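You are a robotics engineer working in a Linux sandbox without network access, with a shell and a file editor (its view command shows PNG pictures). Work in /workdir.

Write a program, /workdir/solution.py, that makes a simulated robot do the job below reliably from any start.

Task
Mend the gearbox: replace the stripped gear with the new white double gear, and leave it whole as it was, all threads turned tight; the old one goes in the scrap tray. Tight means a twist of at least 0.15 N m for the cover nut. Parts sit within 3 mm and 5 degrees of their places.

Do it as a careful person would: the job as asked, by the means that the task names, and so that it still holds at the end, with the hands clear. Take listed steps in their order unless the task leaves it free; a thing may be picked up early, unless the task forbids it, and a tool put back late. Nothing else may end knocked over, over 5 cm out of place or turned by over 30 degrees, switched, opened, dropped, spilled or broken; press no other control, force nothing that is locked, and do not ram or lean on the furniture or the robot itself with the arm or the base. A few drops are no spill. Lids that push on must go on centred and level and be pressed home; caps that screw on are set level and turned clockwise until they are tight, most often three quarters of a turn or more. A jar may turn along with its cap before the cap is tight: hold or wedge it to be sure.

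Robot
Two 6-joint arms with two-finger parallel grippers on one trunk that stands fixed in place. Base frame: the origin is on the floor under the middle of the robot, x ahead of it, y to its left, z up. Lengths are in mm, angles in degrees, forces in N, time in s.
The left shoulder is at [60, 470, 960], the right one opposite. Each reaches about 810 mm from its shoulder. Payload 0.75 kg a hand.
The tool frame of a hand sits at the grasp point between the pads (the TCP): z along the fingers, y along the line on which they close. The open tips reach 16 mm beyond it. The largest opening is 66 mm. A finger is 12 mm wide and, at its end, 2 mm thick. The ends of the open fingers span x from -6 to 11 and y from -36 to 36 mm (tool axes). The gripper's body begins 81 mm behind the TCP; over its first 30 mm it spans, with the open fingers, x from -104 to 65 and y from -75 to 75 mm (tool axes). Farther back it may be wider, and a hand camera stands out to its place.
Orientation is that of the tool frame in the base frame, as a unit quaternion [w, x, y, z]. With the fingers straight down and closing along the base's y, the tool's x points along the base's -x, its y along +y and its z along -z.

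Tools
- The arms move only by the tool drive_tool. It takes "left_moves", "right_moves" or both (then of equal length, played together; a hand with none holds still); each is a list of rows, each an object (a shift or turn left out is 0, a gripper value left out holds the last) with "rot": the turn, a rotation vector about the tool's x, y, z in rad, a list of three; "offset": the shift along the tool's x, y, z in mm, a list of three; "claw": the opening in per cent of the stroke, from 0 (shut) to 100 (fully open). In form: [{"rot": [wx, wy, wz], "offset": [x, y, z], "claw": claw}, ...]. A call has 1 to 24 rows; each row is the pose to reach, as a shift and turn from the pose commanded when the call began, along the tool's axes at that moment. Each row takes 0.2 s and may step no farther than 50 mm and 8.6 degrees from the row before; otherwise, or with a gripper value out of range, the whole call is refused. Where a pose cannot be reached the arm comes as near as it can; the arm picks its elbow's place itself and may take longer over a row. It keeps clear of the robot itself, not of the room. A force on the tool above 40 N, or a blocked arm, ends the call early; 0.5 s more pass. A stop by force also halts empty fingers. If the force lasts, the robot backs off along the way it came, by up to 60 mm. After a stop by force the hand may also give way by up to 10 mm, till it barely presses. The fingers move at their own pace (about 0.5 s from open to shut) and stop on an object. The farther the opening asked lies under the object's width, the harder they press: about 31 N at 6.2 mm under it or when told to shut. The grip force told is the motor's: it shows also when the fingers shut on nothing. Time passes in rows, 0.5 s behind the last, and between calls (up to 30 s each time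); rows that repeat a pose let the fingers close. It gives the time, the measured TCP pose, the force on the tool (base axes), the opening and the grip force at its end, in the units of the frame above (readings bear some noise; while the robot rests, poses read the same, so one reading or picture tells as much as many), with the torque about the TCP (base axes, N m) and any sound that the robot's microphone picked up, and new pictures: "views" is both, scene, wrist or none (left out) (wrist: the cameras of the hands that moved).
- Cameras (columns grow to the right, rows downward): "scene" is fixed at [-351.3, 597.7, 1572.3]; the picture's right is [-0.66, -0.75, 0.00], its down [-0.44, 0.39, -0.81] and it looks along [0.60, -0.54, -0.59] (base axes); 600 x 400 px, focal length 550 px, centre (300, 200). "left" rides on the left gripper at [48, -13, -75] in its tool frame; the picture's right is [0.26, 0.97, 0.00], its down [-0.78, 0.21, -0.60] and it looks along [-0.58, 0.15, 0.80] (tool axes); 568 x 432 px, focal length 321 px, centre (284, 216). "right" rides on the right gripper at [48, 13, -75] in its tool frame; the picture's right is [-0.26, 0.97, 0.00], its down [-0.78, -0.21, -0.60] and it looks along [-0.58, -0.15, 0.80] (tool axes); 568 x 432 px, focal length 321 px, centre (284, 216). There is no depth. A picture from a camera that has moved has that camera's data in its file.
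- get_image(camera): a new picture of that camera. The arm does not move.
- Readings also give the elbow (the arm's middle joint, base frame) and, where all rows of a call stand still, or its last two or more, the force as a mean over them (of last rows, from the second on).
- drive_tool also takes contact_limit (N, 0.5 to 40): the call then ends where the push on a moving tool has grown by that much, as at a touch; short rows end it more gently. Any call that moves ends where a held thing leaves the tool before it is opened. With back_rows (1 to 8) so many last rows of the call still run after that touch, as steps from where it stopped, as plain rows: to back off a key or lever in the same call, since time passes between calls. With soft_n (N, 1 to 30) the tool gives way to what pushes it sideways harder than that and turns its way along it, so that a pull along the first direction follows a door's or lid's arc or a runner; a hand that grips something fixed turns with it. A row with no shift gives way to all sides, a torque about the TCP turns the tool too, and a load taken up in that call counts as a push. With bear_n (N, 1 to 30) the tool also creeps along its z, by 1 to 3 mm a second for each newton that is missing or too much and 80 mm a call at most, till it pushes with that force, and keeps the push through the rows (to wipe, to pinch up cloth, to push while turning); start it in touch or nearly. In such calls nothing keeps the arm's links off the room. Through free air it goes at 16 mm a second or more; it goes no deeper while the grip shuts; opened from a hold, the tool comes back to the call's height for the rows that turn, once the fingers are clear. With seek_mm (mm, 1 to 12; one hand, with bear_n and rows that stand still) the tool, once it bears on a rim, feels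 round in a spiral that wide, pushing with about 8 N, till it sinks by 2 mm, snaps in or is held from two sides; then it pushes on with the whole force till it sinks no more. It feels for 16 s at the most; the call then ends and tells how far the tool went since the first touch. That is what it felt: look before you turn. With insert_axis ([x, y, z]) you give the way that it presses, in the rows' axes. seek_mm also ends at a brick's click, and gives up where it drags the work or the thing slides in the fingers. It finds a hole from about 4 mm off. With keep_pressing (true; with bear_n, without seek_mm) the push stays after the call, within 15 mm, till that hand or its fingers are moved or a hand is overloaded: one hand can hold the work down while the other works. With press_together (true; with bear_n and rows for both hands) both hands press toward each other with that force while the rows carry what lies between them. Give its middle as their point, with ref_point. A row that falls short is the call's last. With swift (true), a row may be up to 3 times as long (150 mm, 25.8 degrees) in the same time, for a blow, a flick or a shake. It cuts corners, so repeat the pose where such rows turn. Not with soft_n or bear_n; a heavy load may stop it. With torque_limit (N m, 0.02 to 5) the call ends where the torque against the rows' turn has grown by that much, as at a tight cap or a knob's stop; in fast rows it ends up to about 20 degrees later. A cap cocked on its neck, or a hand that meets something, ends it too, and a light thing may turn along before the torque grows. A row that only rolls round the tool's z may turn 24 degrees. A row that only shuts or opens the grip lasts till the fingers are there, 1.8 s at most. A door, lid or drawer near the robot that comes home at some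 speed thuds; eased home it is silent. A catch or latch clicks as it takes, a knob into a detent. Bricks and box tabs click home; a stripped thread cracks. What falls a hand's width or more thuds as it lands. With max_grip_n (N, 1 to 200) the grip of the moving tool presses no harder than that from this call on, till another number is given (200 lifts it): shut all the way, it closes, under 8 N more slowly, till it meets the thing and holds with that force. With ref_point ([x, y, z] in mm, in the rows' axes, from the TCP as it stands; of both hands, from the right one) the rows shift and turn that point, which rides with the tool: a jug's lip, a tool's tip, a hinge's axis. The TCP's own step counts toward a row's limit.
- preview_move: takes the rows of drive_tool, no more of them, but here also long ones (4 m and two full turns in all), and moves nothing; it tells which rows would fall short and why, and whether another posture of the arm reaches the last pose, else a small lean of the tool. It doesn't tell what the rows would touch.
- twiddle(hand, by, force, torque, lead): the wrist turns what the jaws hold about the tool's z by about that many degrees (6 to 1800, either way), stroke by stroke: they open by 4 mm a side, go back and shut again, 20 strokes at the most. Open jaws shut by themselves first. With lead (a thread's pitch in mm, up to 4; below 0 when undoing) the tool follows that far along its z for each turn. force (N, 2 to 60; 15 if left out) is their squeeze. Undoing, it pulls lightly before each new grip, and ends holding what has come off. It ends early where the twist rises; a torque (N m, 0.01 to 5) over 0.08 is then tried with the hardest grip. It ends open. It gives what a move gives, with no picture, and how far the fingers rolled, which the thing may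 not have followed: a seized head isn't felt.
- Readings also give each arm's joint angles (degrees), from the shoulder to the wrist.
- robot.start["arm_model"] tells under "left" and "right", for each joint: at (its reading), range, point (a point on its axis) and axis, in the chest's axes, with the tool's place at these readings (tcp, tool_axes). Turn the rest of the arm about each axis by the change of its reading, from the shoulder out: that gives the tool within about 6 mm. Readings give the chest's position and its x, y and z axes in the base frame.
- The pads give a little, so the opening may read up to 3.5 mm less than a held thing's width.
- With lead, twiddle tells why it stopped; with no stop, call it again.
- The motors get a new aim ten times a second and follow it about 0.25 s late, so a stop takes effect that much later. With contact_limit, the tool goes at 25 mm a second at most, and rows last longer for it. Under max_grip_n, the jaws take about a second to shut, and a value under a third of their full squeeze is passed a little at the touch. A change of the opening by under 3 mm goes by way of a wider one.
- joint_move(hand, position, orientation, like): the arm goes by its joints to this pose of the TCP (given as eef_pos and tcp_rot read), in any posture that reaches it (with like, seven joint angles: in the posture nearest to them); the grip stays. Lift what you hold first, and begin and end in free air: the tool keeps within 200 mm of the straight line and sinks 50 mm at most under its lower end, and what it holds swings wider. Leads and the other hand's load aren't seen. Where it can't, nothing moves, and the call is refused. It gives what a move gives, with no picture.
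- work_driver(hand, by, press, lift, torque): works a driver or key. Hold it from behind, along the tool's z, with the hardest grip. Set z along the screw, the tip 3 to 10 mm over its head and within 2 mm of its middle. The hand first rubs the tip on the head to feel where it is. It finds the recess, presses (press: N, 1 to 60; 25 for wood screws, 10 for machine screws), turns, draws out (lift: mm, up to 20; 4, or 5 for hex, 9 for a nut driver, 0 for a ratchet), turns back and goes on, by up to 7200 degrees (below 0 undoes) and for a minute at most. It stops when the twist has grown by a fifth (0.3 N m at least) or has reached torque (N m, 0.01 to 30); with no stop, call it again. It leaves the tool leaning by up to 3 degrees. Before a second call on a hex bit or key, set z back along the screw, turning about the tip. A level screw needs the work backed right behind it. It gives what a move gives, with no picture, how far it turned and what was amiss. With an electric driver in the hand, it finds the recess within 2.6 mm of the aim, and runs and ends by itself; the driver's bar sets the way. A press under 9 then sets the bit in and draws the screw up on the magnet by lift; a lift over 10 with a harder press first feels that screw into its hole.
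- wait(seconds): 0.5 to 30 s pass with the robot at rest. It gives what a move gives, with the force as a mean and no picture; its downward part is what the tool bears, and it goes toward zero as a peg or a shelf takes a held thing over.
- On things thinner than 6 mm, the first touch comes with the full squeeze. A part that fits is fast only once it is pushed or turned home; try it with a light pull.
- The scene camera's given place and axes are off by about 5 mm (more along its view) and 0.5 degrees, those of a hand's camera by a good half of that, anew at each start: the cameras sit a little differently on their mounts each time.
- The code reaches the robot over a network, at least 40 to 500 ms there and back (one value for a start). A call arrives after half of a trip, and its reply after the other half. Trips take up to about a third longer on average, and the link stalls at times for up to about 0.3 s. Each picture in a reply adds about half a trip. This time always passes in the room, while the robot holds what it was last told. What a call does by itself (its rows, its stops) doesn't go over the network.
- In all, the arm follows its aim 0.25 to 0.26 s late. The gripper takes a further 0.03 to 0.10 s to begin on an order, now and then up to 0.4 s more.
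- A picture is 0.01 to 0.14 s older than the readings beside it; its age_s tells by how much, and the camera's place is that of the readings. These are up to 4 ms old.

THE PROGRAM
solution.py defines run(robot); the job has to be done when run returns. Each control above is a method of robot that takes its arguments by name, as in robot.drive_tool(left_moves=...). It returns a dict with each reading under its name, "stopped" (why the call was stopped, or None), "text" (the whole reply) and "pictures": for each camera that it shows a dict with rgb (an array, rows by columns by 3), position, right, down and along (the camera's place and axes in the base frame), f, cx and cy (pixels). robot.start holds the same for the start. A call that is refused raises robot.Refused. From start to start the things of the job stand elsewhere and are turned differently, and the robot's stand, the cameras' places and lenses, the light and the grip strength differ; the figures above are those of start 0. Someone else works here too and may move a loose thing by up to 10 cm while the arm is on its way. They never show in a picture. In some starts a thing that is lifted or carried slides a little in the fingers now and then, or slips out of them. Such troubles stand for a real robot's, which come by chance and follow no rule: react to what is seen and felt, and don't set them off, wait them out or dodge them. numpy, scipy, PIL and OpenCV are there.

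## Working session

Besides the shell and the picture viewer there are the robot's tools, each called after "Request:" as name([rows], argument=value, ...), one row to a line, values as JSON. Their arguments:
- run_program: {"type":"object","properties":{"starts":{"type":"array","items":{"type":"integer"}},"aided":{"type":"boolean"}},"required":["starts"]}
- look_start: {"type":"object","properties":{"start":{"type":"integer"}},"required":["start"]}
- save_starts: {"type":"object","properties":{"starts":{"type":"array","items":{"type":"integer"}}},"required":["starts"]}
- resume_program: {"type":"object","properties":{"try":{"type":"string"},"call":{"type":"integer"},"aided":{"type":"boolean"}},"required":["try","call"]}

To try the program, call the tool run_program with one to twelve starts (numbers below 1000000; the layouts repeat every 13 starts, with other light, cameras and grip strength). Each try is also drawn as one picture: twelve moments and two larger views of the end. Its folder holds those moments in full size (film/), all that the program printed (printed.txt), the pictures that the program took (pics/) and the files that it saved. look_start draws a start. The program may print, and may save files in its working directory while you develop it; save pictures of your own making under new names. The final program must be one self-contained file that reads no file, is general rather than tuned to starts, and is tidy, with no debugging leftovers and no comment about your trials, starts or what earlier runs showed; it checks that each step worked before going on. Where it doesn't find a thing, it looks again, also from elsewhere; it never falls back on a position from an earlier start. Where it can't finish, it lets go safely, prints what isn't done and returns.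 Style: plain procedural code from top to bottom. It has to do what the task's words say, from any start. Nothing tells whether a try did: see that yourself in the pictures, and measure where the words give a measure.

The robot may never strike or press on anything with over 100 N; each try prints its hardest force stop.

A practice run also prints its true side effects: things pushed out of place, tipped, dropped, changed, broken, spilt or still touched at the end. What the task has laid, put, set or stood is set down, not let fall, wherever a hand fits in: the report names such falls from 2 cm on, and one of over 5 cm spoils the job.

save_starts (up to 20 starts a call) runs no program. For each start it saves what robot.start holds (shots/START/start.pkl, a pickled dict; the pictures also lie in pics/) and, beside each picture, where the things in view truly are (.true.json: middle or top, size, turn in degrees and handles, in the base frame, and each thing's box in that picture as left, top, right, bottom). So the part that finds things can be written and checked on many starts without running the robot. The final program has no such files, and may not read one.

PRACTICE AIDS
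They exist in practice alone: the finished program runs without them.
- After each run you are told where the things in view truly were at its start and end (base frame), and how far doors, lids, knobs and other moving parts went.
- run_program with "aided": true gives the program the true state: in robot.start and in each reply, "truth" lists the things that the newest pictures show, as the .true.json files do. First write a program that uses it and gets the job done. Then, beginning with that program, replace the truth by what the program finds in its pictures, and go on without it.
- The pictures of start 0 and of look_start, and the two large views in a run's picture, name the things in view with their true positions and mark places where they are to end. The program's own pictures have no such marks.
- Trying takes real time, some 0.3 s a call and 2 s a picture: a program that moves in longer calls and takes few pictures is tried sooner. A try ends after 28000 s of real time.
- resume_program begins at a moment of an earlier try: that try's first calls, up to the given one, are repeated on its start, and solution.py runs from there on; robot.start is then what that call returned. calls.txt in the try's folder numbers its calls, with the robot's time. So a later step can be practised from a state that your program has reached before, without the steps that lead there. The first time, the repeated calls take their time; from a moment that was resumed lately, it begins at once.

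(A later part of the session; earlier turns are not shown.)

```bash
cd /workdir/dev && cat find.py && cat models.py
```

```text
# ---------------------------------------------------------------- finding things in a picture

def ramp(value, low, high):
    return np.clip((value - low) / (high - low), 0, 1)


def colour_map(view, colour):
    """How much each pixel has that colour, from 0 to 1."""
    logs = np.log(view["rgb"] + 12)
    warm, yellow, light = logs[..., 0] - logs[..., 1], logs[..., 1] - logs[..., 2], logs.mean(2)
    wood = ramp(warm, 0.16, 0.24) * ramp(warm, 0.68, 0.58) * ramp(warm - yellow, -0.02, 0.05)
    light = light - np.average(light, weights=wood + 1e-6)
    return {"wood": wood, "grey": ramp(warm, 0.22, 0.08), "pale": ramp(warm, 0.4, 0.1),
            "white": ramp(warm, 0.22, 0.08) * ramp(light, -0.1, 0.3),
            "dark": ramp(warm, 0.45, 0.25) * ramp(light, -0.15, -0.6),
            "red": ramp(warm, 0.45, 0.7) * ramp(yellow, 0.45, 0.3), "blue": ramp(warm + yellow, 0.0, -0.3),
            "brass": ramp(yellow - warm, 0.0, 0.15)}[colour]


def from_above(view, image, xs, ys, z):
    """The image as it falls on the level z, and where that is in view."""
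    pixels = project(view, np.dstack([*np.meshgrid(xs, ys, indexing="ij"), np.full((len(xs), len(ys)), z)]))
    return sample(image, pixels), sample(view["free"], pixels) > 0.9


def ring(x, radius, count):
    return circle(x, 0, 0, radius, ANY, count)[:, :2]


def grid(us, vs):
    return np.array([(u, v) for u in us for v in vs], float)


def template(name):
    """The colours of a thing as (colour, height, weight, points), and the turns at which to try them."""
    if name == "gearbox":
        us = np.linspace(-80, 80, 9)
        around = np.vstack([grid(us, (-46, 46)), grid((-98, 98), (-24, 0, 24))])
        patches = [("grey", PLATE, 1.0, grid(us, (-29, 29))), ("grey", PLATE, -0.7, around)]
        for part in STATE["fitted"] & {"left nut", "right nut"}:
            patches.append(("dark", PLATE + 56, 0.3, ring(SEATS[part][0], 6, 4)))
        if "blue gear" in STATE["fitted"]:
            patches.append(("blue", PLATE + 22, 0.5, ring(BLUE_X, 18, 8)))
        if "cover" not in STATE["fitted"]:
            patches.append(("dark", PLATE + 10, 0.15, ring(PINION_X, 8, 4)))
        return patches, np.arange(-180, 180, 6)
    if name == "tray":
        around = np.vstack([grid((-64, 64), (-40, 0, 40)), grid((-30, 0, 30), (-74, 74))])
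        inside = grid((-40, -14, 14, 40), (-50, -17, 17, 50))
        return [("red", TABLE + 20, 1.0, inside), ("red", TABLE + 20, -0.8, around)], np.arange(-90, 90, 10)
    if name == "cover":
        us = np.linspace(-81, 81, 10)
        around = np.vstack([grid(us, (-29, 29)), grid((-95, 95), (-14, -5, 5, 14))])
        inside = np.vstack([grid(us, (-15, 15)), grid((-81, 81), (-12, -4, 4, 12))])
        return [("pale", TABLE + 4, 1.0, inside), ("pale", TABLE + 4, -1.0, around)], np.arange(-90, 90, 5)
    if kind(name) == "nut":
        return [("dark", TABLE + 9, 1.0, ring(0, 6, 8)), ("dark", TABLE + 9, -1.0, ring(0, 21, 12))], [0]
    colour = {"white gear": "white", "blue gear": "blue", "stripped gear": "brass"}[name]
    return [(colour, TABLE + 10, 1.0, ring(0, 20, 16)), (colour, TABLE + 8, -1.0, ring(0, 35, 20))], [0]


def candidates(view, name, centre, within, count):
    """The places near the centre that have the thing's colours, best first, as (score, pose)."""
    cell, border = (3.0, 40) if within > 200 else (2.0, 56)
    half = int(within / cell)
    xs, ys = (c + cell * np.arange(-half - border, half + border + 1) for c in centre[:2])
    patches, yaws = template(name)
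    scores = np.zeros((len(yaws), 2 * half + 1, 2 * half + 1), np.float32)
    for colour, z, weight, points in patches:
        value, seen = from_above(view, colour_map(view, colour), xs, ys, z)
        layer = (gaussian_filter((value - 0.5) * seen, 2.0 / cell) * weight / len(points)).astype(np.float32)
        for score, yaw in zip(scores, yaws):
            for i, j in np.rint(points @ spin(yaw)[:2, :2].T / cell).astype(int) + border:
                score += layer[i:i + 2 * half + 1, j:j + 2 * half + 1]
    peaks, found = scores.max(0), []
    for _ in range(count):
        i, j = np.unravel_index(peaks.argmax(), peaks.shape)
        place = shift(xs[i + border], ys[j + border], PLATE if name == "gearbox" else TABLE)
        found.append((float(peaks[i, j]), place @ spin(yaws[scores[:, i, j].argmax()])))
        cv2.circle(peaks, (int(j), int(i)), int(20 / cell), -9.0, -1)
    return found


def has_its_colour(view, name, T):
    colour, z, _, points = template(name)[0][0]
    pixels = project(view, apply(T, np.insert(points, 2, z - TABLE, axis=1)))
    return np.average(sample(colour_map(view, colour), pixels), weights=sample(view["free"], pixels) + 1e-6) > 0.5


def hide_part(view, name, T):
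    """Masks what a held part hides. The milky cover does so only at its rim and holes, and dims the rest."""
    height = HEIGHTS[kind(name)]
    if name == "cover":
        cv2.fillConvexPoly(view["haze"], hull_of(view, apply(T, rectangle(88, 22, 4, 0, ANY)[:, :3])), 2.5)
        for us, vs in (((-88, 88), (22,)), ((-88, 88), (-22,)), ((88,), (-22, 22)), ((-88,), (-22, 22))):
            hide(view, apply(T, [(u, v, z) for u in us for v in vs for z in (0, height)]), 3)
        solids = [(x, 3.4, height) for x in (-STUD_X, MIDDLE_X, BLUE_X, STUD_X)]
    else:
        solids = [(0, 11, height)] if kind(name) == "nut" else [(0, 28, 10), (0, 10, height)]
    for x, radius, top in solids:
        hide(view, apply(T, np.vstack([circle(x, 0, z, radius, ANY)[:, :3] for z in (0, top)])), 3)


def fit_thing(view, name, T, spread):
    """The pose of a thing near T and how well it shows there, from 0 to 1."""
    turn_doubt = 7 if "gear" in name.split() else 0.1 if kind(name) == "nut" else spread[3]
    T, share, count = fit(view, T, lambda eye: part_edges(name, eye),
                          (spread[0], spread[0], spread[1], spread[2], spread[2], turn_doubt))
    return T, share * min(1.0, count / (30 if kind(name) == "nut" else 50))


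def best(fits):
    return max(fits, key=lambda item: item[1])


def locate(view, name, centre, within, least=0.62, tilt=0.5):
    """Searches a picture for a thing. Returns (merit, pose), or None."""
    found = []
    for score, guess in candidates(view, name, centre, within, 4):
        if score < (0.4 if name == "tray" else 0.15):
            continue
        if name in ("gearbox", "cover") and name in STATE["where"]:
            guess = guess @ spin(180 * (abs(wrap(heading(guess) - heading(STATE["where"][name]))) > 90))
        guesses = [guess, guess @ spin(90)] if name == "tray" else [guess]
        T, share = best(fit_thing(view, name, P, (5 if name == "tray" else 3, 4, tilt, 3)) for P in guesses)
        twins = [P for other, P in STATE["where"].items() if other != name and kind(other) == kind(name)]
        if share > least and all(apart(T, P) > 15 for P in twins):
            found.append((score + share, T))
    return max(found, key=lambda item: item[0], default=None)


# ---------------------------------------------------------------- the parts
# Gearbox frame: origin in the middle of the plate's top, x toward the blue gear's end, z up.
# Loose parts have their origin in the middle of their underside.

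PLATE = TABLE + 45.0
STUD_X, MIDDLE_X, BLUE_X, PINION_X = 76.0, -6.0, 32.0, -44.0
COVER_TOP, HUB_TOP, SHAFT_TOP, STUD_TOP = 44.5, 35.6, 42.0, 53.0
SEATS = {"left nut": (-STUD_X, COVER_TOP), "right nut": (STUD_X, COVER_TOP), "cover": (0.0, COVER_TOP - 8),
         "blue gear": (BLUE_X, 11.6), "stripped gear": (MIDDLE_X, 0.6), "white gear": (MIDDLE_X, 0.6)}
HEIGHTS = {"nut": 14.1, "cover": 8.0, "blue gear": 24.0, "stripped gear": 35.0, "white gear": 35.0, "tray": 28.0}


def kind(name):
    return "nut" if name.endswith("nut") else name


def nut_edges(eye, x=0.0, z=0.0):
    return np.vstack([cylinder(eye, x, 0, 10.45, z + 3.9, z + 14.1, DARK, BRIGHT, 16),
                      circle(x, 0, z + 14.1, 3.1, DARK, 10)])


def gear_edges(eye, height):
    tooth = np.array([[25.2, -1.55, 10], [27.0, -0.95, 10], [27.9, 0, 10], [27.0, 0.95, 10], [25.2, 1.55, 10]])
    ways = np.array([[0.98, 0.2, 0], [0.9, 0.43, 0], [0, 1, 0], [-0.9, 0.43, 0], [-0.98, 0.2, 0]])
    wheel = np.vstack([edges(apply(spin(a), tooth), apply(spin(a), ways), ANY) for a in np.arange(26) * 360 / 26])
    solids = [(0, 0, 9.5, 10, height)] + [(0, 0, 13.5, 10, 22)] * (height > 30)
    return np.vstack([unhidden(wheel, eye, solids), circle(0, 0, height, 8.9, ANY, 36),
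                      circle(0, 0, height, 3.3, DARK, 20)])


def outline(eye, top, bottom):
    """The outline of a flat body, given its upper and lower rim: the lower one where that faces the eye."""
    near = [((eye - rim[:, :3]) * np.cross(rim[:, 3:6], [0, 0, 1])).sum(1) > 0 for rim in (top, bottom)]
    return np.vstack([top[~near[0]], bottom[near[1]]])


def cover_outline(eye, z):
    return outline(eye, rectangle(88, 22, z + 8, 8, ANY), rectangle(88, 22, z, 8, ANY))


def cover_edges(eye):
    holes = [circle(x, 0, 8, 3.4, ANY, 12) for x in (-STUD_X, MIDDLE_X, BLUE_X, STUD_X)]
    return np.vstack([cover_outline(eye, 0)] + holes)


def box_edges(eye):
    fitted = STATE["fitted"]
    model = [rectangle(88.2, 36.1, 0, 4, GREY)]
    solids = [(PINION_X, 0, 14, 1, 13)]
    for name in ("left nut", "right nut"):
        x = SEATS[name][0]
        solids.append((x, 0, 5.5, 0, 36))
        if name in fitted:
            z = COVER_TOP + STATE["slack"][name]
            model.append(nut_edges(eye, x, z))
            solids.append((x, 0, 9.9, z + 4.5, z + 13.5))
        else:
            model.append(pin_edges(eye, x, COVER_TOP if "cover" in fitted else 38, STUD_TOP - 1.5))
    if "cover" in fitted:
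        model.append(cover_outline(eye, COVER_TOP - 8))
    for x, names in ((MIDDLE_X, {"stripped gear", "white gear"}), (BLUE_X, {"blue gear"})):
        if names & fitted:
            z = SEATS[min(names)][1]
            solids.append((x, 0, 28, z, z + 10))
        if "cover" not in fitted:
            model.append(pin_edges(eye, x, HUB_TOP if names & fitted else 14, SHAFT_TOP - 1.2))
            model += [circle(x, 0, HUB_TOP, 8.9, ANY)] * len(names & fitted)
    return unhidden(np.vstack(model), eye, solids)


def pin_edges(eye, x, bottom, top):
    return cylinder(eye, x, 0, 3.0, bottom, top, ANY, ANY, 6)


def part_edges(name, eye):
    if name == "gearbox":
        return box_edges(eye)
    if name == "tray":
        return outline(eye, rectangle(47.6, 57.6, 28, 8, RED), rectangle(47, 57, 0, 8, RED))
    if name == "cover":
        return cover_edges(eye)
    return nut_edges(eye) if kind(name) == "nut" else gear_edges(eye, HEIGHTS[name])


def finger_edges(width):
    corners = np.array([[11.66, 8.75, 0], [8.31, 2.23, 16], [9, 0, 16], [-1.4, 0, 16], [-6, 0, 0]]) + [0, width / 2, 0]
    return np.vstack([line(*(corners * [1, side, 1])[[a, b][::side]], DARK, 1.0)
                      for side in (1, -1) for a, b in ((0, 1), (2, 3), (3, 4))])
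```

```bash
cd /workdir/dev && cat motion.py
```

```text
# ---------------------------------------------------------------- moving the arms
# Poses are given in a level world frame. Each arm keeps how its true pose differs from the one it reads (offset,
# lean), the pose it was last told in its own terms (aim), and how far that lies from it on the way down (lag).

HANDS = ("left", "right")
REACH = 586.0
HIGH = 915.0
WRIST = (0.0, 0.0, -200.0)
STILL = np.zeros(6)


class Failed(Exception):
    pass


def set_up_arms(start):
    chest = frame(start["chest position"], np.array(start["chest axes"]).T)
    for hand in HANDS:
        read = read_pose(start, hand)
        view = make_view(start["pictures"][hand])
        fingers = fit(view, read, lambda eye: finger_edges(start[hand + "_width"]), (3, 3, 3, 0.1, 0.1, 0.1))[0]
        STATE[hand] = {"aim": read, "lag": STILL, "offset": np.zeros(3), "lean": np.zeros(3),
                       "holds": None, "lost": None,
                       "told mount": inv(read) @ view["pose"], "mount": inv(fingers) @ view["pose"],
                       "shoulder": apply(chest, start["arm_model"][hand]["point"][1])}


def side(hand):
    return 1 if hand == "left" else -1


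def bearing(hand, P):
    out = P[:2, 3] - STATE[hand]["shoulder"][:2]
    return np.degrees(np.arctan2(out[1], out[0]))


def distance(hand, P):
    return apart(P, frame(STATE[hand]["shoulder"]))


def corrected(hand, T, way=1):
    """Takes a pose from the arm's own terms into the world's, or with way = -1 back."""
    lean = apply(spin(bearing(hand, T)), STATE[hand]["lean"])
    return frame(T[:3, 3] + way * STATE[hand]["offset"], turn(way * lean) @ T[:3, :3])


def tool(hand):
    return corrected(hand, read_pose(STATE["reply"], hand))


def held_pose(hand):
    return tool(hand) @ STATE[hand]["grip"]


def width(hand):
    return STATE["reply"][hand + "_width"]


def push(hand):
    return STATE["reply"][hand + "_wrist_force"][2]


def twist(hand):
    return STATE["reply"][hand + "_torque"][2]


def roll(hand):
    return -side(hand) * STATE["reply"][hand + "_joint angles"][6]


def facing(T):
    """The direction in which a hand's camera looks, seen from above."""
    return np.degrees(np.arctan2(-T[0, 1], T[1, 1]))


def slant(T):
    return np.degrees(np.arccos(min(1.0, abs(T[2, 2]))))


def tool_pose(point, yaw, tilt=0.0, pad=(0, 0, 0)):
    """The pose that has the tool's point pad at the point, facing yaw, with the fingers leaning that way by tilt."""
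    return frame(point) @ spin(yaw) @ frame(R=turn([0, -np.radians(tilt), 0]) @ DOWN) @ inv(frame(pad))


def stretch(hand, T):
    return np.linalg.norm(apply(corrected(hand, T, -1), WRIST) - STATE[hand]["shoulder"])


def raised(hand, T, z):
    """The pose at that height, drawn toward the shoulder as far as the arm's length demands."""
    T = shift(z=z - T[2, 3]) @ T
    back = frame(apply(spin(bearing(hand, T)), [-2, 0, 0]))
    while stretch(hand, T) > REACH + 8:
        T = back @ T
    return T


def send(hand, rows, **options):
    """Plays rows of (step, claw) and tells why they ended early, if they did."""
    arm = STATE[hand]
    moves = [{"offset": x[:3].tolist(), "rot": x[3:].tolist(), **({} if claw is None else {"claw": claw})}
             for x, claw in rows]
    try:
        reply = STATE["reply"] = STATE["robot"].drive_tool(**{hand + "_moves": moves}, **options)
    except STATE["robot"].Refused as refusal:
        raise Failed(f"a move was refused: {refusal}")
    why = reply["stopped"] or ("out of reach" if "out of reach" in reply["text"] else None)
    read = read_pose(reply, hand)
    if why or "now the measured one" in reply["text"]:
        arm["aim"] = read
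    else:
        arm["aim"] = arm["aim"] @ step(rows[-1][0])
        if "bear_n" in options:
            arm["aim"][2, 3] = read[2, 3] + arm["lag"][2] - options["bear_n"] / stiffness(hand)
    name = arm["holds"]
    if name and width(hand) < 12:
        arm.update(holds=None, lost=(name, upright(held_pose(hand), TABLE)))
        raise Failed(f"the {name} slipped out of the hand")
    return why


def follow(hand, aims, claw=None, pace=35.0, turn_pace=8.0, rest=0, **options):
    path, a = [], STATE[hand]["aim"]
    for b in aims:
        x = unstep(inv(a) @ b)
        count = int(np.ceil(max(1, np.linalg.norm(x[:3]) / pace, np.degrees(np.linalg.norm(x[3:])) / turn_pace)))
        path += [a @ step(x * (k + 1) / count) for k in range(count)]
        a = b
    path += [a] * rest
    for k in range(0, len(path), 24):
        why = send(hand, [(unstep(inv(STATE[hand]["aim"]) @ T), claw) for T in path[k:k + 24]], **options)
        if why:
            return why
    return None


def aim_for(hand, goal):
    T, lag = corrected(hand, goal, -1), STATE[hand]["lag"]
    return frame(T[:3, 3] + lag[:3], turn(lag[3:]) @ T[:3, :3])


def descend(hand, *goals, **options):
    """Goes through the goals, the last leg leading down, and notes by how much the arm trails."""
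    why = follow(hand, [aim_for(hand, goal) for goal in goals], **options)
    if why:
        raise Failed(f"the {hand} arm could not go on: {why}")
    arm, read, too_low = STATE[hand], read_pose(STATE["reply"], hand), goals[-1][2, 3] - tool(hand)[2, 3]
    if push(hand) < 6:
        arm["lag"] = np.r_[arm["aim"][:3, 3] - read[:3, 3], turn_vector(arm["aim"][:3, :3] @ read[:3, :3].T)]
    elif too_low > 0:
        arm["lag"] = arm["lag"] + [0, 0, too_low + (push(hand) - 3) / stiffness(hand), 0, 0, 0]


def play(hand):
    """How far the aim must rise, after a way down, before the shoulder's friction lets the hand follow."""
    return 0.05 * distance(hand, tool(hand))


def stiffness(hand):
    return 1.3 * (560 / distance(hand, tool(hand))) ** 2


def trail(hand):
    return STATE[hand]["aim"][2, 3] - read_pose(STATE["reply"], hand)[2, 3]


def eased(hand, above):
    """The aim, turned about the shoulder till it is that far above where the hand would begin to sink.
    The shoulder is the softest joint, so this changes the hand's push and leaves the other joints as they are."""
    arm = STATE[hand]
    depth = trail(hand) - arm["lag"][2] - above
    axis = apply(spin(bearing(hand, arm["aim"])), [0, 1, 0])
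    return about(arm["shoulder"], turn(axis * depth / distance(hand, arm["aim"]))) @ arm["aim"]


def relax(hand):
    follow(hand, [eased(hand, 0.45 * play(hand))])


def press(hand, force):
    follow(hand, [eased(hand, -force / stiffness(hand))], pace=8)


def sink(hand, depth):
    """Lets the hand down a little, or till it touches, and takes the strain off the arm."""
    level = tool(hand)[2, 3] - depth
    for _ in range(3):
        follow(hand, [eased(hand, 0.8 * (level - tool(hand)[2, 3]))], pace=8)
        if push(hand) > 6:
            break
        STATE[hand]["lag"] = np.r_[STATE[hand]["lag"][:2], trail(hand), STATE[hand]["lag"][3:]]
        if tool(hand)[2, 3] < level + max(1.2, 0.3 * depth):
            break
    relax(hand)


def lift(hand, height):
    here, taut = tool(hand), eased(hand, play(hand))
    follow(hand, [taut, frame(raised(hand, here, here[2, 3] + height)[:3, 3] - here[:3, 3]) @ taut], pace=10)


def nudge(hand, miss, swing):
    """Shifts the fingertips a little by the wrist, which follows small commands far better than the arm does."""
    aim = STATE[hand]["aim"]
    bend = turn(np.cross(aim[:3, 2], [miss[0], miss[1], 0]) / -WRIST[2])
    follow(hand, [about(apply(aim, WRIST), bend) @ aim @ spin(-swing)])


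def lower(hand, goal):
    """Comes down to a goal nearby, from farther up if need be, so that the joints' friction acts the same way."""
    room = tool(hand)[2, 3] - goal[2, 3]
    if room < 10:
        lift(hand, 22 - room)
    descend(hand, goal, pace=15)


def settle(hand, goal, across, up, round_by=10.0):
    """Brings the hand to rest within so many millimetres and degrees of the goal, and tells whether that worked."""
    for leeway in (1, 1, 1, 1, 1.3, 1.3, 1.6, 1.6, 2, 2):
        here = tool(hand)
        miss, swing = goal[:3, 3] - here[:3, 3], wrap(facing(goal) - facing(here))
        askew = np.degrees(np.linalg.norm(np.cross(goal[:3, 2], here[:3, 2])))
        if miss[2] < -6 and push(hand) > 12:
            lift(hand, 30)
            raise Failed(f"something is in the way of the {hand} hand")
        if not -9 < miss[2] < up * leeway or np.hypot(*miss[:2]) > 6 * leeway or askew > 2 * leeway or push(hand) > 8:
            lower(hand, goal)
            relax(hand)
        elif miss[2] < -up * leeway:
            sink(hand, -miss[2])
        elif np.hypot(*miss[:2]) > across * leeway or abs(swing) > round_by * leeway:
            nudge(hand, miss, swing if abs(swing) > round_by else 0)
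        else:
            return True
    return False


def travel(hand, goal, claw=None):
    """Goes up, across and down to a goal in free air."""
    here = tool(hand)
    swing = wrap(facing(goal) - bearing(hand, goal)) + roll(hand) + bearing(hand, goal) - bearing(hand, here)
    z = max(goal[2, 3] + 45, HIGH * (apart(here, goal) > 15 or abs(swing) > 140))
    way = [raised(hand, here, max(z, here[2, 3])), raised(hand, goal, z)]
    if abs(swing) > 140:
        middle = frame((way[0][:3, 3] + way[1][:3, 3]) / 2, (spin(swing / 2) @ way[0])[:3, :3])
        way.insert(1, raised(hand, middle, z))
    descend(hand, *way, raised(hand, goal, goal[2, 3]), claw=claw)


def set_claw(hand, claw):
    return send(hand, [(STILL, claw)])


def rolling(angle, claw=None, pace=23.9):
    count = max(1, int(np.ceil(abs(angle) / pace)))
    return [(np.r_[0, 0, 0, 0, 0, np.radians(angle) * (k + 1) / count], claw) for k in range(count)]


def retire(hand):
    rest = tool_pose(STATE[hand]["shoulder"] * [1, 0.85, 1] + [210, 0, 40], 0)
    if np.linalg.norm(tool(hand)[:3, 3] - rest[:3, 3]) > 50:
        travel(hand, rest)


def make_room_for(hand):
    retire("left" if hand == "right" else "right")
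```

```bash
cd /workdir/dev && sed -n 1,330p job.py
```

```text
# ---------------------------------------------------------------- taking and setting down

NUTS = ("left nut", "right nut")
THREAD = 6.0
STROKE = 330.0
ADVANCE = 0.91
TIGHT = 0.15
AJAR = 50


def seat(name, z=None):
    level = SEATS[name][1] + STATE["slack"].get(name, 0.0)
    return STATE["where"]["gearbox"] @ shift(SEATS[name][0], 0, level if z is None else z)


def entry(name):
    return SHAFT_TOP if name.endswith("gear") else STUD_TOP


def hover(name):
    return seat(name, entry(name) + 4.5)


def height(hand):
    return held_pose(hand)[2, 3] - STATE["where"]["gearbox"][2, 3]


def holder(name):
    return next((hand for hand in HANDS if STATE[hand]["holds"] == name), None)


def opening(name):
    return 100 if name == "cover" else AJAR


def grip_pose(hand, name, P, tilt, flip=0, aside=0):
    """The hand's pose for a part at P: on the hub of a gear, else low on its sides.
    aside shifts the grip along the cover (mm), or turns it round any other part (degrees)."""
    tips = {"nut": 4.5, "cover": 2.5}.get(kind(name), HEIGHTS[kind(name)] - 10)
    z = tips + 5.5 * np.cos(np.radians(tilt)) + 6 * np.sin(np.radians(abs(tilt)))
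    x, yaw = (aside, heading(P) + flip) if name == "cover" else (0, bearing(hand, P) + aside)
    return tool_pose(apply(P, [x, 0, z]), yaw, tilt, (3, 0, 10.5))


def choose_grip(name, *places, hands=HANDS):
    """The hand, and the least tilt, with which a part can be held at all of the places."""
    options = []
    for hand in hands:
        for flip in (0, 180) if name == "cover" else (0,):
            for tilt in range(0, 49, 2):
                poses = [grip_pose(hand, name, P, tilt, flip) for P in places]
                swing = max(abs(wrap(facing(T) - bearing(hand, T))) for T in poses)
                longest = max(stretch(hand, T) for T in poses)
                if longest <= REACH and swing < 150:
                    options.append((10 * tilt + 0.1 * longest + 0.2 * swing, hand, tilt, flip))
                    break
    return min(options)[1:] if options else None


def come_down(hand, name, goal, tolerance, claw=None, back=(55, 22)):
    """Approaches goal(), which follows what is seen of the named thing, and settles there.
    An empty hand comes along its fingers, a full one from straight above."""
    def short(by):
        T = shift(z=by) @ goal() if STATE[hand]["holds"] else goal() @ shift(z=-by)
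        return raised(hand, T, T[2, 3])

    make_room_for(hand)
    for _ in range(2):
        known = goal()
        travel(hand, short(back[0]), claw)
        expect(hand, name, FAR)
        if apart(known, goal()) < 10:
            break
    lower(hand, short(back[1]))
    expect(hand, name)
    lower(hand, goal())
    relax(hand)
    for _ in range(3):
        expect(hand, name)
        known = tool(hand)
        if settle(hand, goal(), *tolerance) and np.linalg.norm(known[:3, 3] - tool(hand)[:3, 3]) < 8:
            return
    raise Failed(f"the {hand} hand does not settle at the {name}")


def shut_on(hand, name):
    why = set_claw(hand, 0)
    size = {"nut": 21, "cover": 43}.get(kind(name), 17)
    if why or abs(width(hand) - size) > 2.5 + 1.5 * (name == "cover"):
        set_claw(hand, opening(name))
        lift(hand, 30)
        raise Failed(f"the fingers missed the {name}")


def take_hold(hand, name, P):
    shut_on(hand, name)
    grip = inv(tool(hand)) @ P
    grip[1, 3] = 0.0
    if name != "cover":
        grip = grip @ spin(facing(tool(hand)) - heading(P))
    STATE[hand].update(holds=name, grip=grip)


def let_go(hand, name):
    STATE[hand]["holds"] = None
    relax(hand)
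    set_claw(hand, opening(name))
    lift(hand, 35)


def placing(hand, P, swing=0.0):
    """The hand's pose that has the held part at P. With a round part it faces away from the shoulder, plus swing."""
    T = P @ inv(STATE[hand]["grip"])
    if STATE[hand]["holds"] == "cover":
        return T
    return about(P[:3, 3], spin(bearing(hand, P) + swing - facing(T))[:3, :3]) @ T


def touch_down(hand, P):
    """Lowers the held part from above P until it meets something, and tells whether it then stands at P."""
    goal = shift(z=-3 - 8 / stiffness(hand)) @ placing(hand, P)
    for limit in (8, 12, 16, 20):
        stopped = follow(hand, [aim_for(hand, goal)], pace=5, contact_limit=limit)
        if not stopped or push(hand) > 5 or held_pose(hand)[2, 3] - P[2, 3] < 2.5:
            break
    return held_pose(hand)[2, 3] - P[2, 3] < 6


def park(hand, next_hand=None):
    name = STATE[hand]["holds"]
    make_room_for(hand)
    P = parking_place(hand, next_hand or hand)
    travel(hand, shift(z=35) @ placing(hand, P))
    look(hand)
    if not touch_down(hand, P):
        STATE["blocked"].append((name, P))
        lift(hand, 30)
        raise Failed(f"something lies under the {name}")
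    STATE["where"][name] = upright(held_pose(hand), TABLE)
    let_go(hand, name)
    check(hand, name)


def finger_room(hand, name, T):
    """How far the open fingers of a hand at T stay from the things beside the named part."""
    room = clearance(np.ones((len(MAP_X), len(MAP_Y)), np.uint8), name)
    spans = 0.33 * opening(name) + np.array([4, 12])
    return room_at(room, upright(T @ shift(z=12), 0), grid((0,), (*spans, *-spans))) * (stretch(hand, T) <= REACH)


def pick_up(name, hand, tilt, flip):
    def grip(aside):
        return grip_pose(hand, name, STATE["where"][name], tilt, flip, aside)

    margin = 3.0 * (name == "cover")
    choices = (0, -20, 20, -40, 40) if name == "cover" else (0, -30, 30, -60, 60, -90, 90)
    roomiest = max(choices, key=lambda aside: min(12, finger_room(hand, name, grip(aside))))
    come_down(hand, name, lambda: shift(z=margin) @ grip(roomiest),
              (2.0, 2.2), opening(name))
    if margin:
        sink(hand, margin + 3)
    take_hold(hand, name, STATE["where"][name])
    del STATE["where"][name]
    lift(hand, 30)
    look(hand)


def fetch(name, target):
    """Gets a part into a hand that can take it to target(), setting it down nearer on the way if need be."""
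    for _ in range(4):
        hand = holder(name)
        if hand and stretch(hand, placing(hand, target())) < REACH + 8:
            return hand
        nearest = min(HANDS, key=lambda h: stretch(h, grip_pose(h, name, target(), 0)))
        if hand:
            park(hand, nearest)
        if kind(name) == "nut":
            bring_within_reach()
        grip = choose_grip(name, STATE["where"][name], target())
        if not grip or grip[1] > (0 if kind(name) == "nut" else 48):
            grip = choose_grip(name, STATE["where"][name], hands=[nearest]) or choose_grip(name, STATE["where"][name])
        if not grip:
            break
        pick_up(name, *grip)
    raise Failed(f"the {name} lies out of reach")


def parking_place(hand, next_hand):
    """A clear place on the table for the held part, not far off and well within reach of the next hand.
    The nuts leave the widest spaces to the larger parts."""
    name, here = STATE[hand]["holds"], tool(hand)
    wood = bare_wood()
    room = clearance(wood & table_top(wood), name)
    outline = np.vstack([footprint(name), grid((0,), (-45, 45) if name == "cover" else (-22, 22))])
    to_box, offset, places = inv(STATE["where"]["gearbox"]), heading(held_pose(hand)) - facing(here), []
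    for x, y in grid(np.arange(290, 640, 10), np.arange(-560, 561, 10)):
        place = shift(x, y, TABLE)
        u, v, _ = apply(to_box, place[:3, 3])
        from_box = np.hypot(max(0, abs(u) - STUD_X), v)
        if from_box < 85 or room_at(room, place, grid((0,), (0,))) < 18 or distance(hand, place) < 260:
            continue
        merit = 0.4 * min(from_box, 120) - 0.12 * apart(place, here) - 0.25 * max(0, distance(next_hand, place) - 470)
        for swing in range(-80, 81, 20) if name == "cover" else (0,):
            P = place @ spin(bearing(hand, place) + swing + offset)
            gap = room_at(room, P, outline)
            if gap >= 4:
                waste = 0.8 * gap * (kind(name) == "nut")
                places.append((merit + 20 * np.log(min(gap, 40)) - waste - 0.03 * abs(swing), P))
    for _, P in sorted(places, key=lambda item: -item[0]):
        if stretch(hand, placing(hand, P)) < REACH - 15:
            return P
    raise Failed(f"there is no room on the table for the {name}")


# ---------------------------------------------------------------- sliding the gearbox

def stud_stretch(hand, box, name):
    return stretch(hand, grip_pose(hand, name, box @ shift(SEATS[name][0], 0, STUD_TOP + 4.5), 0))


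def studs_stretch(box):
    return max(min(stud_stretch(hand, box, name) for hand in HANDS) for name in NUTS)


def nearer_place():
    """The closest clear place for the gearbox at which an upright hand reaches each stud."""
    box = STATE["where"]["gearbox"]
    room = clearance(table_top(bare_wood()), "gearbox")
    shifts = [(x, y, a) for x in range(-120, 21, 5) for y in range(-80, 81, 5) for a in range(-18, 19, 6)]
    for x, y, a in sorted(shifts, key=lambda s: np.hypot(s[0], s[1]) + 0.8 * abs(s[2])):
        P = shift(x, y) @ box @ spin(a)
        if room_at(room, P, footprint("gearbox")) > 12 and studs_stretch(P) < REACH - 10:
            return P
    raise Failed("there is no room to draw the gearbox nearer")


def slide_gearbox(destination):
    """Takes the gearbox by its cover and slides it over the table to destination()."""
    grip = choose_grip("cover", seat("cover"), destination() @ shift(z=SEATS["cover"][1]))
    if not grip:
        raise Failed("the gearbox is out of reach")
    hand, tilt, flip = grip
    come_down(hand, "gearbox", lambda: grip_pose(hand, "cover", seat("cover"), tilt, flip), (3, 2.2), 100)
    box, goal = STATE["where"]["gearbox"], destination()
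    shut_on(hand, "cover")
    in_hand = inv(upright(tool(hand), 0)) @ box
    for share in (1, 0.7, 0.7):
        rest = share * unstep(inv(box) @ upright(goal, box[2, 3]))
        follow(hand, [box @ step(rest) @ inv(box) @ STATE[hand]["aim"]], pace=5, turn_pace=2)
        box = STATE["where"]["gearbox"] = upright(tool(hand), 0) @ in_hand
        if apart(box, goal) < 6:
            break
    follow(hand, [aim_for(hand, shift(z=-2) @ tool(hand))])
    let_go(hand, "cover")
    check(hand, "gearbox")


def bring_within_reach():
    if studs_stretch(STATE["where"]["gearbox"]) > REACH:
        slide_gearbox(nearer_place)


def slide_back():
    for _ in range(3):
        off = inv(STATE["home"]) @ STATE["where"]["gearbox"]
        if apart(off, shift()) < 25 and abs(heading(off)) < 16:
            return
        slide_gearbox(lambda: STATE["home"])
    raise Failed("the gearbox does not stay in its place")


# ---------------------------------------------------------------- the cover nuts

def round_nut(hand, name, yaw, pad=0.2):
    """The pose that has the pads round a nut on its stud, and their tips clear of the cover."""
    T = tool_pose(seat(name, COVER_TOP + 6.5 + 0.6 * STATE["slack"][name])[:3, 3], yaw, 0, (pad, 0, 16))
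    if stretch(hand, T) > REACH + 10:
        raise Failed(f"the {name} is too far away")
    return T


def go_to_nut(name):
    bring_within_reach()
    hand = min(HANDS, key=lambda h: stud_stretch(h, STATE["where"]["gearbox"], name))
    way = bearing(hand, seat(name))
    yaw = way + wrap(heading(seat(name)) - way, 180)
    come_down(hand, "gearbox", lambda: round_nut(hand, name, yaw), (3, 2.2), AJAR)
    return hand


def new_grip(hand, name, at_roll, pad=0.2):
    """Opens, rolls back, centres the fingers on the nut as it is then seen and shuts them again."""
    send(hand, [(STILL, AJAR)] + rolling(at_roll - roll(hand), AJAR))
    view = look(hand)
    sight(hand, "gearbox", view=view)
    known = seat(name)
    T, share = best(fit_thing(view, name, known, (doubt, 0.8, 0.15, 0)) for doubt in (2.5, 6))
    if share > 0.55:
        STATE["where"]["gearbox"] = shift(*(T - known)[:2, 3]) @ STATE["where"]["gearbox"]
    elif STATE["slack"][name] > THREAD - 2:
        STATE["fitted"].remove(name)
        STATE[hand]["lost"] = (name, upright(known, TABLE))
    if share <= 0.55 or not settle(hand, round_nut(hand, name, facing(tool(hand)), pad), 1.1, 2.5):
        leave_nut(hand)
        raise Failed(f"the fingers are not round the {name}")
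    shut_on(hand, name)


def leave_nut(hand):
    relax(hand)
    send(hand, [(STILL, AJAR)] + rolling(-roll(hand), AJAR))
    lift(hand, 35)
    check(hand, "gearbox")


def unscrew(hand, name):
    """Turns a nut a little past the end of its thread and keeps hold of it."""
    for _ in range(int(np.ceil((THREAD + 0.3 - STATE["slack"][name]) / ADVANCE))):
        new_grip(hand, name, STROKE / 2)
        if not STATE["slack"][name]:
            press(hand, 10)
            send(hand, rolling(-40, pace=6))
            relax(hand)
        send(hand, rolling(-STROKE / 2 - roll(hand)))
        STATE["slack"][name] = min(THREAD, STATE["slack"][name] + ADVANCE)


def tighten(name):
```

```bash
cd /workdir/dev && sed -n 331,800p job.py; cat trace.py; cat mk.sh
```

```text
    hand = go_to_nut(name)
    for _ in range(12):
        new_grip(hand, name, -STROKE / 2)
        why = send(hand, rolling(STROKE, pace=23.9 if STATE["slack"][name] > 2 else 13.8), torque_limit=0.1)
        STATE["slack"][name] = max(0.0, STATE["slack"][name] - ADVANCE * (roll(hand) / STROKE + 0.5))
        if why and pull_tight(hand, name):
            break
    else:
        leave_nut(hand)
        raise Failed(f"the {name} does not come tight")
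    leave_nut(hand)
    if STATE["slack"][name] > 2.5:
        remove(name)
        raise Failed(f"the {name} jammed before it was down")
    STATE["slack"][name] = 0.0


def pull_tight(hand, name):
    """Turns a nut slowly till it takes the full twist, and then somewhat farther. Tells whether it came to that.
    Up to the full twist the hand presses down, so that the gearbox stays put."""
    for _ in range(3):
        new_grip(hand, name, min(roll(hand), 80), 3.2)
        press(hand, 8)
        if not send(hand, rolling(60, pace=3), torque_limit=TIGHT):
            return False
        send(hand, rolling(18, pace=3))
        if twist(hand) > TIGHT + 0.06:
            break
    return True


# ---------------------------------------------------------------- taking off and putting on

def take_off(name, onward=None):
    """Lifts a part off the gearbox, in a grip that also suits the place where it goes next."""
    if kind(name) == "nut":
        hand = go_to_nut(name)
        unscrew(hand, name)
    else:
        grip = choose_grip(name, seat(name), *([] if onward is None else [onward])) or choose_grip(name, seat(name))
        if not grip:
            raise Failed(f"the {name} is out of reach")
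        hand, tilt, flip = grip
        come_down(hand, "gearbox", lambda: grip_pose(hand, name, seat(name), tilt, flip), (1.8, 2.2), opening(name))
    take_hold(hand, name, seat(name))
    start = tool(hand)
    STATE["fitted"].remove(name)
    if kind(name) != "nut":
        STATE["slack"].pop(name, None)
    lift(hand, entry(name) - height(hand) + 12)
    if kind(name) == "nut":
        send(hand, rolling(-roll(hand)))
        start = start @ spin(facing(start) - facing(tool(hand)))
    view = look(hand)
    box, share = fit_thing(view, "gearbox", STATE["where"]["gearbox"], LOOSE)
    if share > 0.55 and (inv(box) @ held_pose(hand))[2, 3] < entry(name):
        follow(hand, [aim_for(hand, start)], pace=5)
        STATE["fitted"].add(name)
        if kind(name) == "nut":
            STATE["slack"][name] = THREAD - 1.5 * ADVANCE
        let_go(hand, name)
        raise Failed(f"the {name} has not come free")
    check(hand, "gearbox", view)
    return hand


def twisted(hand, angle):
    """The aim, turned about the held part's own axis."""
    aim = STATE[hand]["aim"]
    return about(held_pose(hand)[:3, 3] - tool(hand)[:3, 3] + aim[:3, 3], spin(angle)[:3, :3]) @ aim


def press_on(hand, turns=(0,), rest=2, **options):
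    """Bears down on the held part while turning it to each of the angles."""
    down = -STATE[hand]["aim"][2, :3]
    follow(hand, [twisted(hand, angle) for angle in turns], rest=rest, bear_n=5, insert_axis=down.tolist(), **options)


def centre_again(hand, name, point, angle=0):
    """Takes the load off a part that sticks, brings that point of the tool over its pin and turns it on a little."""
    follow(hand, [eased(hand, 0.9 * play(hand))])
    nudge(hand, seat(name)[:3, 3] - apply(tool(hand), point), 0)
    follow(hand, [twisted(hand, angle)])
    follow(hand, [eased(hand, 0)])


def work_home(hand, name):
    """Presses the held part down its pins, feeling for their tips and for the gaps between teeth."""
    home, before = SEATS[name][1], np.inf
    pinch = apply(STATE[hand]["grip"], [0, 0, HEIGHTS[name] - 5])
    follow(hand, [eased(hand, 0)])
    press_on(hand, rest=int((entry(name) - home) / 3) + 5)
    for tries in range(9):
        sight(hand, "gearbox")
        level, miss = height(hand), apart(held_pose(hand), seat(name))
        if miss > 6 or level < home + 2.2 or tries == 8:
            return miss <= 6 and level < home + 2.2
        if level > entry(name) - 3:
            if miss > 1.5:
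                centre_again(hand, name, STATE[hand]["grip"][:3, 3])
            press_on(hand, seek_mm=4)
        elif name == "cover":
            press_on(hand, (1.5, -1.5, 0), turn_pace=0.5)
        else:
            if level > before - 2 or slant(held_pose(hand)) > 3.5:
                centre_again(hand, name, pinch, 5)
            press_on(hand, (10, -10, 0), turn_pace=3)
        before = level


def holds_fast(hand):
    """Pulls lightly on the held part and tells whether it stays where it is."""
    level = tool(hand)[2, 3]
    follow(hand, [eased(hand, 0.6 * play(hand))])
    for _ in range(12):
        if push(hand) < -8 or tool(hand)[2, 3] > level + 6:
            break
        follow(hand, [shift(z=2.5) @ STATE[hand]["aim"]])
    return tool(hand)[2, 3] < level + 6


def start_thread(hand, name):
    """Sets the held nut on its stud and turns it on a little. Tells whether the thread has caught."""
    follow(hand, [eased(hand, 0)])
    press_on(hand, rest=6)
    sight(hand, "gearbox")
    miss = apart(held_pose(hand), seat(name))
    if miss > 2:
        centre_again(hand, name, STATE[hand]["grip"][:3, 3])
    if miss > 1.5 or height(hand) > STUD_TOP - 1:
        press_on(hand, seek_mm=4)
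    back = max(0, roll(hand) - 10)
    press_on(hand, (*np.arange(0, back, 16), *np.linspace(back, back - 150, 11)), rest=0)
    return holds_fast(hand)


def best_swing(hand, name):
    """The held part hides least of the gearbox where the camera looks across it."""
    across = wrap(heading(seat(name)) + 90 - bearing(hand, seat(name)), 180)
    for swing in np.linspace(np.clip(across, -60, 60), 0, 7):
        if stretch(hand, placing(hand, hover(name), swing)) < REACH + 2:
            break
    return swing


def put_on(name):
    hand = fetch(name, lambda: hover(name))
    swing = best_swing(hand, name)
    come_down(hand, "gearbox", lambda: placing(hand, hover(name), swing), (0.8, 2.5, 0.4 if name == "cover" else 10),
              back=(42, 18))
    if not (start_thread if kind(name) == "nut" else work_home)(hand, name):
        lift(hand, entry(name) - height(hand) + 25)
        check(hand, "gearbox")
        park(hand)
        raise Failed(f"the {name} did not go on")
    if kind(name) == "nut":
        STATE["slack"][name] = THREAD - 0.3
    STATE["fitted"].add(name)
    let_go(hand, name)
    check(hand, "gearbox")


def remove(name):
    hand = take_off(name) if name in STATE["fitted"] else holder(name)
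    if hand:
        park(hand)


def scrap(name):
    def floor():
        return upright(STATE["where"]["tray"], TABLE + 4)

    if name in STATE["fitted"]:
        take_off(name, floor())
    hand = fetch(name, floor)
    visit(hand, "tray")
    hand = fetch(name, floor)
    travel(hand, shift(z=40) @ placing(hand, floor()))
    look(hand)
    if not touch_down(hand, floor()):
        lift(hand, 30)
        raise Failed(f"the {name} does not stand in the tray")
    STATE["where"][name] = upright(held_pose(hand), TABLE + 4)
    let_go(hand, name)
    visit(hand, "tray")
    check(hand, name)
    if apart(STATE["where"][name], floor()) > 32:
        raise Failed(f"the {name} is not in the tray")


def refit(name):
    if name in STATE["fitted"] and kind(name) != "nut" and name in STATE["slack"]:
        take_off(name)
    if name not in STATE["fitted"]:
        put_on(name)
    if kind(name) == "nut":
        tighten(name)


def find_on_gearbox(hand, name):
    """The pose of a part that has slipped down its pin or perches on top of it, or None."""
    view = view_from_above(hand, seat(name), 190)
    sight(hand, "gearbox", FAR, view)
    guesses = [seat(name, z) for z in np.arange(SEATS[name][1], entry(name) + 1, 4)]
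    fits = [fit_thing(view, name, P, (1, 1.5, 1, 1)) for P in guesses]
    if best(fits)[1] < 0.7:
        angles = np.radians(np.arange(-45, 46, 15)) if name.endswith("gear") else (0,)
        guesses = [guesses[-1] @ frame(R=turn([x, y, 0])) for x, y in grid(angles, angles) if np.hypot(x, y) < 0.9]
        fits += [fit_thing(view, name, P, (4, 4, 5, 3)) for P in guesses]
    T, share = best(fits)
    return T if share > 0.6 and (kind(name) == "nut" or has_its_colour(view, name, T)) else None


def grasp_askew(name):
    """Takes hold of a part that perches on the gearbox, with the pads as flat on its sides as the arms allow."""
    def pose(hand, *grip):
        return grip_pose(hand, name, STATE["where"][name], *grip)

    def misfit(option):
        T = pose(*option)
        x, y, _ = (inv(T) @ STATE["where"][name])[:3, 2]
        swing = abs(wrap(facing(T) - bearing(option[0], T)))
        return 3 * abs(y) + abs(x) + swing / 400 + 9 * (swing > 150 or stretch(option[0], T) > REACH)

    ways = [(0, 0), (180, 0)] if name == "cover" else [(0, aside) for aside in range(-150, 151, 10)]
    choice = min(((hand, tilt, *way) for hand in HANDS for tilt in range(-20, 41, 5) for way in ways), key=misfit)
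    come_down(choice[0], name, lambda: pose(*choice), (2, 2.2), opening(name))
    take_hold(choice[0], name, STATE["where"].pop(name))
    return choice[0]


def recover(hand):
    """Finds the part that has slipped out of the hand: on the table, back on its pin, or askew on top of that."""
    name, last = STATE[hand]["lost"]
    lift(hand, 30)
    P = find_on_gearbox(hand, name) if apart(last, seat(name)) < 30 else None
    STATE["where"][name] = last if P is None else P
    if P is None:
        search(hand, name)
    elif slant(P) < 6 and apart(P, seat(name)) < 4:
        above = STATE["where"].pop(name)[2, 3] - seat(name, SEATS[name][1])[2, 3]
        STATE["fitted"].add(name)
        if kind(name) != "nut" and above > 2.5:
            STATE["slack"][name] = above
    else:
        taker = grasp_askew(name)
        STATE[hand]["lost"] = None
        lift(taker, 35)
        look(taker)
    STATE[hand]["lost"] = None


def attempt(action, *arguments):
    """Does a step, beginning it anew from how things then are whenever something goes wrong."""
    for tries_left in range(4, -1, -1):
        try:
            for hand in HANDS:
                if STATE[hand]["lost"] and action != withdraw:
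                    recover(hand)
            return action(*arguments)
        except Failed as trouble:
            if not tries_left:
                raise
            print("Once more:", trouble)


def withdraw(hand):
    """Sets down what the hand holds and takes the hand out of the way."""
    if STATE[hand]["holds"]:
        park(hand)
    if width(hand) < 30:
        relax(hand)
        set_claw(hand, AJAR)
    retire(hand)


def run(robot):
    STATE.update(robot=robot, reply=robot.start, where={}, views=[], blocked=[],
                 slack=dict.fromkeys(NUTS, 0.0), fitted={*NUTS, "cover", "blue gear", "stripped gear"})
    set_up_arms(robot.start)
    steps = [(remove, name) for name in (*NUTS, "cover", "blue gear")] + [(scrap, "stripped gear")]
    steps += [(refit, name) for name in ("white gear", "blue gear", "cover", *NUTS[::-1])] + [(slide_back,)]
    try:
        survey()
        while steps:
            attempt(*steps[0])
            steps.pop(0)
    except Failed as trouble:
        print("Stopped:", trouble)
        print("Not done:", "; ".join(" ".join((action.__name__, *names)) for action, *names in steps))
    for hand in sorted(HANDS, key=lambda h: tool(h)[2, 3]):
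        try:
            attempt(withdraw, hand)
        except Failed as trouble:
            print(f"The {hand} hand is not clear:", trouble)


# ---- dev tracing
import pickle, copy, re
np.set_printoptions(precision=1, suppress=True, linewidth=220)
LOG = []
SHOWN = ('gearbox frame', 'cover nut', 'gearbox cover', 'blue gear', 'stripped gear', 'white double gear', 'scrap tray', 'pinion')
def say(*a):
    with open('trace.txt', 'a') as f: print(*a, file=f)
def snapshot(): return copy.deepcopy({k: v for k, v in STATE.items() if k not in ('robot', 'last_fit', 'reply', 'views', 'map')})
class Tracer:
    def __init__(s, robot): s.r = robot; s.start = robot.start; s.Refused = robot.Refused; s.n = 0; s.truth = robot.start.get('truth')
    def __getattr__(s, name):
        def call(**kw):
            r = getattr(s.r, name)(**kw); s.n += 1
            if r.get('truth'): s.truth = r['truth']
            LOG.append((s.n, name, kw, r, snapshot(), STATE.get('reply') if name == 'get_image' else None))
            return r
        return call
def dump():
    with open('log.pkl', 'wb') as f: pickle.dump((STATE['robot'].start, LOG), f)
_send = send
def send(hand, rows, **options):
    why = _send(hand, rows, **options); r = STATE['reply']; T = read_pose(r, hand); e = unstep(T @ inv(STATE[hand]['aim']))
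    extra = [l for l in r['text'].split('\n') if not l.startswith(('time_s', 'left_', 'right_', 'chest', 'pictures', 'stopped')) and 'joints allow' not in l]
    import sys
    fr = sys._getframe(1); names = []
    while fr and len(names) < 3:
        if fr.f_code.co_name not in ('follow', 'descend'): names.append(fr.f_code.co_name)
        fr = fr.f_back
    say('%3d t=%.0f %s %s' % (STATE['robot'].n, r['time_s'], hand[0], '<'.join(names[:2])), tool(hand)[:3, 3], 'off', T[:3, 3] - STATE[hand]['aim'][:3, 3], 'F', r[hand + '_wrist_force'], r[hand + '_torque'][2], 'w', r[hand + '_width'], r[hand + '_grasp_force'], 'roll', roll(hand), (why or '').replace('; the commanded pose is now the measured one', ''), extra or '')
    return why
def things(name): return [t for t in STATE['robot'].truth or [] if t['name'] == name and 'centre' in t]
def seen(*names):
    say('      truth', '; '.join('%s %d %d %d y%d t%d' % (t['name'][-5:], *t['centre'], t['yaw'], t['tilt']) for t in STATE['robot'].truth or [] if t['name'] in (names or SHOWN) and 'centre' in t))
TN = {'gearbox': 'gearbox frame', 'white gear': 'white double gear', 'cover': 'gearbox cover', 'tray': 'scrap tray', 'left nut': 'cover nut', 'right nut': 'cover nut'}
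def near_truth(name, P, tag):
    ts = sorted(things(TN.get(name, name)), key=lambda t: np.hypot(*(np.array(t['centre'][:2]) - P[:2, 3])))
    return ' '.join('%s(%d %d %d y%d t%d)' % (tag, *t['centre'], t['yaw'], t['tilt']) for t in ts[:1])
def _wrap_sight():
    global record, fit_thing, run, attempt, print, calibrate, new_grip, settle
    _record, _fit, _run, _attempt, _print, _calibrate, _settle = record, fit_thing, run, attempt, print, calibrate, settle
    def fit_thing(view, name, T, spread):
        r = _fit(view, name, T, spread); STATE.setdefault('shares', []).append('%s %.2f' % (name[:2], r[1]))
        import sys
        if sys._getframe(1).f_code.co_name in ('new_grip', 'take_off') or sys._getframe(3).f_code.co_name == 'calibrate' and spread == LOOSE:
            d = inv(T) @ r[0]
            say('    #%d' % STATE['robot'].n, sys._getframe(1).f_code.co_name, name, 'd', d[:3, 3], 'tilt', np.degrees(np.cross([0, 0, 1], r[0][:3, 2]))[:2], 'in tool', (inv(view['tool']) @ r[0])[:3, 3], 'slack %.1f' % STATE['slack'].get(name, 0), STATE.pop('shares', [])[-2:], near_truth(name, T, 'T'), near_truth('gearbox', T, 'B') if name != 'gearbox' else '')
        return r
    def record(name, T, view):
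        _record(name, T, view); P = STATE['where'][name]; held = ''
        for hand in HANDS:
            n = STATE[hand]['holds']
            if n:
                H = held_pose(hand); held = 'grip %s' % STATE[hand]['grip'][:3, 3]
                if name == 'gearbox':
                    rel = inv(seat(n, SEATS[n][1])) @ H; held += ' rel %s tilt %s' % (rel[:3, 3], np.degrees(np.cross([0, 0, 1], rel[:3, 2]))[:2]) + (' yaw %.1f' % heading(rel) if n == 'cover' else '')
                held += ' ' + near_truth(n, H, 'H')
        say('    #%d' % STATE['robot'].n, name, P[:3, 3], '%.1f' % heading(P), STATE.pop('shares', [])[-2:], near_truth(name, P, 'T'), held)
    def calibrate(hand):
        _calibrate(hand); say('  calibrated', hand, np.degrees(STATE[hand]['lean']), STATE[hand]['offset'])
    def settle(hand, goal, *a):
        before = goal[:3, 3] - tool(hand)[:3, 3]; n = STATE['robot'].n; r = _settle(hand, goal, *a)
        if STATE['robot'].n > n: say('      settled', r, before, '->', goal[:3, 3] - tool(hand)[:3, 3], 'slant %.1f swing %.1f' % (np.degrees(np.linalg.norm(np.cross(goal[:3, 2], tool(hand)[:3, 2]))), wrap(facing(goal) - facing(tool(hand)))))
        return r
    global recover
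    _recover = recover
    def recover(hand):
        say('----- recover', STATE[hand]['lost'][0], STATE[hand]['lost'][1][:3, 3])
        try: _recover(hand)
        finally: say('      fitted', sorted(STATE['fitted']), STATE['slack'], STATE.get('shares')); seen()
    def attempt(action, *a):
        say('=====', action.__name__, *a); r = _attempt(action, *a); seen(); return r
    def print(*a, **k):
        if not k: say('!!!!!', *a, STATE.pop('shares', [])[-6:])
        _print(*a, **k)
    def run(robot):
        try: _run(Tracer(robot))
        finally: dump()
_wrap_sight()
#!/bin/sh
cd /workdir; cat dev/core.py dev/models.py dev/find.py dev/motion.py dev/see.py dev/job.py "$@" > solution.py; python -m py_compile solution.py && echo built; python -m pyflakes solution.py 2>/dev/null
```

```bash
cd /workdir && cat dev/maps.py; cat dev/lab.py; ls runs | tail -15; python dev/maps.py 026_start76 026_start72 026_start73 026_start75
```

```text
exec(open('/workdir/dev/lab.py').read())
from PIL import Image
def setup(run):
    start,LOG=load(run); e=next(e for e in LOG if 'home' in e[4]); STATE.clear(); STATE.update(e[4]); STATE['views']=[]
    for m in LOG:
        if m[1]=='get_image' and m[0]<12:
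            cam=m[2]['camera']; v=make_view(m[3]['pictures'][cam])
            if cam!='scene':
                v['read']=v['pose']@inv(STATE[cam]['told mount']); place_view(cam,v)
                for f in (1,-1): hide(v,apply(v['tool'],finger_points(66,f)))
            STATE['views'].append((None if cam=='scene' else cam,v))
    return LOG
if __name__=='__main__':
    rows=[]
    for run in sys.argv[1:]:
        setup(run); xs,ys=np.arange(120,700,1.0),np.arange(-640,640,1.0); img=np.zeros((len(xs),len(ys),3)); 
        for hand,v in STATE['views'][::-1]:
            for c in range(3):
                val,seen=from_above(v,v['rgb'][...,c],xs,ys,TABLE); img[...,c][seen]=val[seen]
        b=np.kron(bare_wood()&table_top(bare_wood()),np.ones((4,4)))[:len(xs),:len(ys)]>0
        img=255*(img/255)**.7; img[b]=img[b]*[.6,1,.6]+[0,30,0]
        rows.append(np.clip(img,0,255)[::-1,::-1].astype(np.uint8)[60:540])
    Image.fromarray(np.vstack(rows)).save('/tmp/a.png')
import sys; sys.path.insert(0,'/workdir/dev')
for f in ('core','models','find','motion','see','job','draw','logs'): exec(open(f'/workdir/dev/{f}.py').read())
np.set_printoptions(precision=1, suppress=True, linewidth=200)
def crop(im, view, P, sc, r=(150,120)):
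    c=(project(view,P)*sc).astype(int); im=np.pad(im,((600,600),(600,600),(0,0)))
    c=np.clip(c,0,1500)+600; return im[c[1]-r[1]:c[1]+r[1],c[0]-r[0]:c[0]+r[0]]
def tilt_of(T): return np.degrees(np.cross([0,0,1],T[:3,2]))[:2]
023_start58
024_start58
025_start58
026_start67
026_start68
026_start69
026_start70
026_start71
026_start72
026_start73
026_start74
026_start75
026_start76
026_start77
026_start78
```

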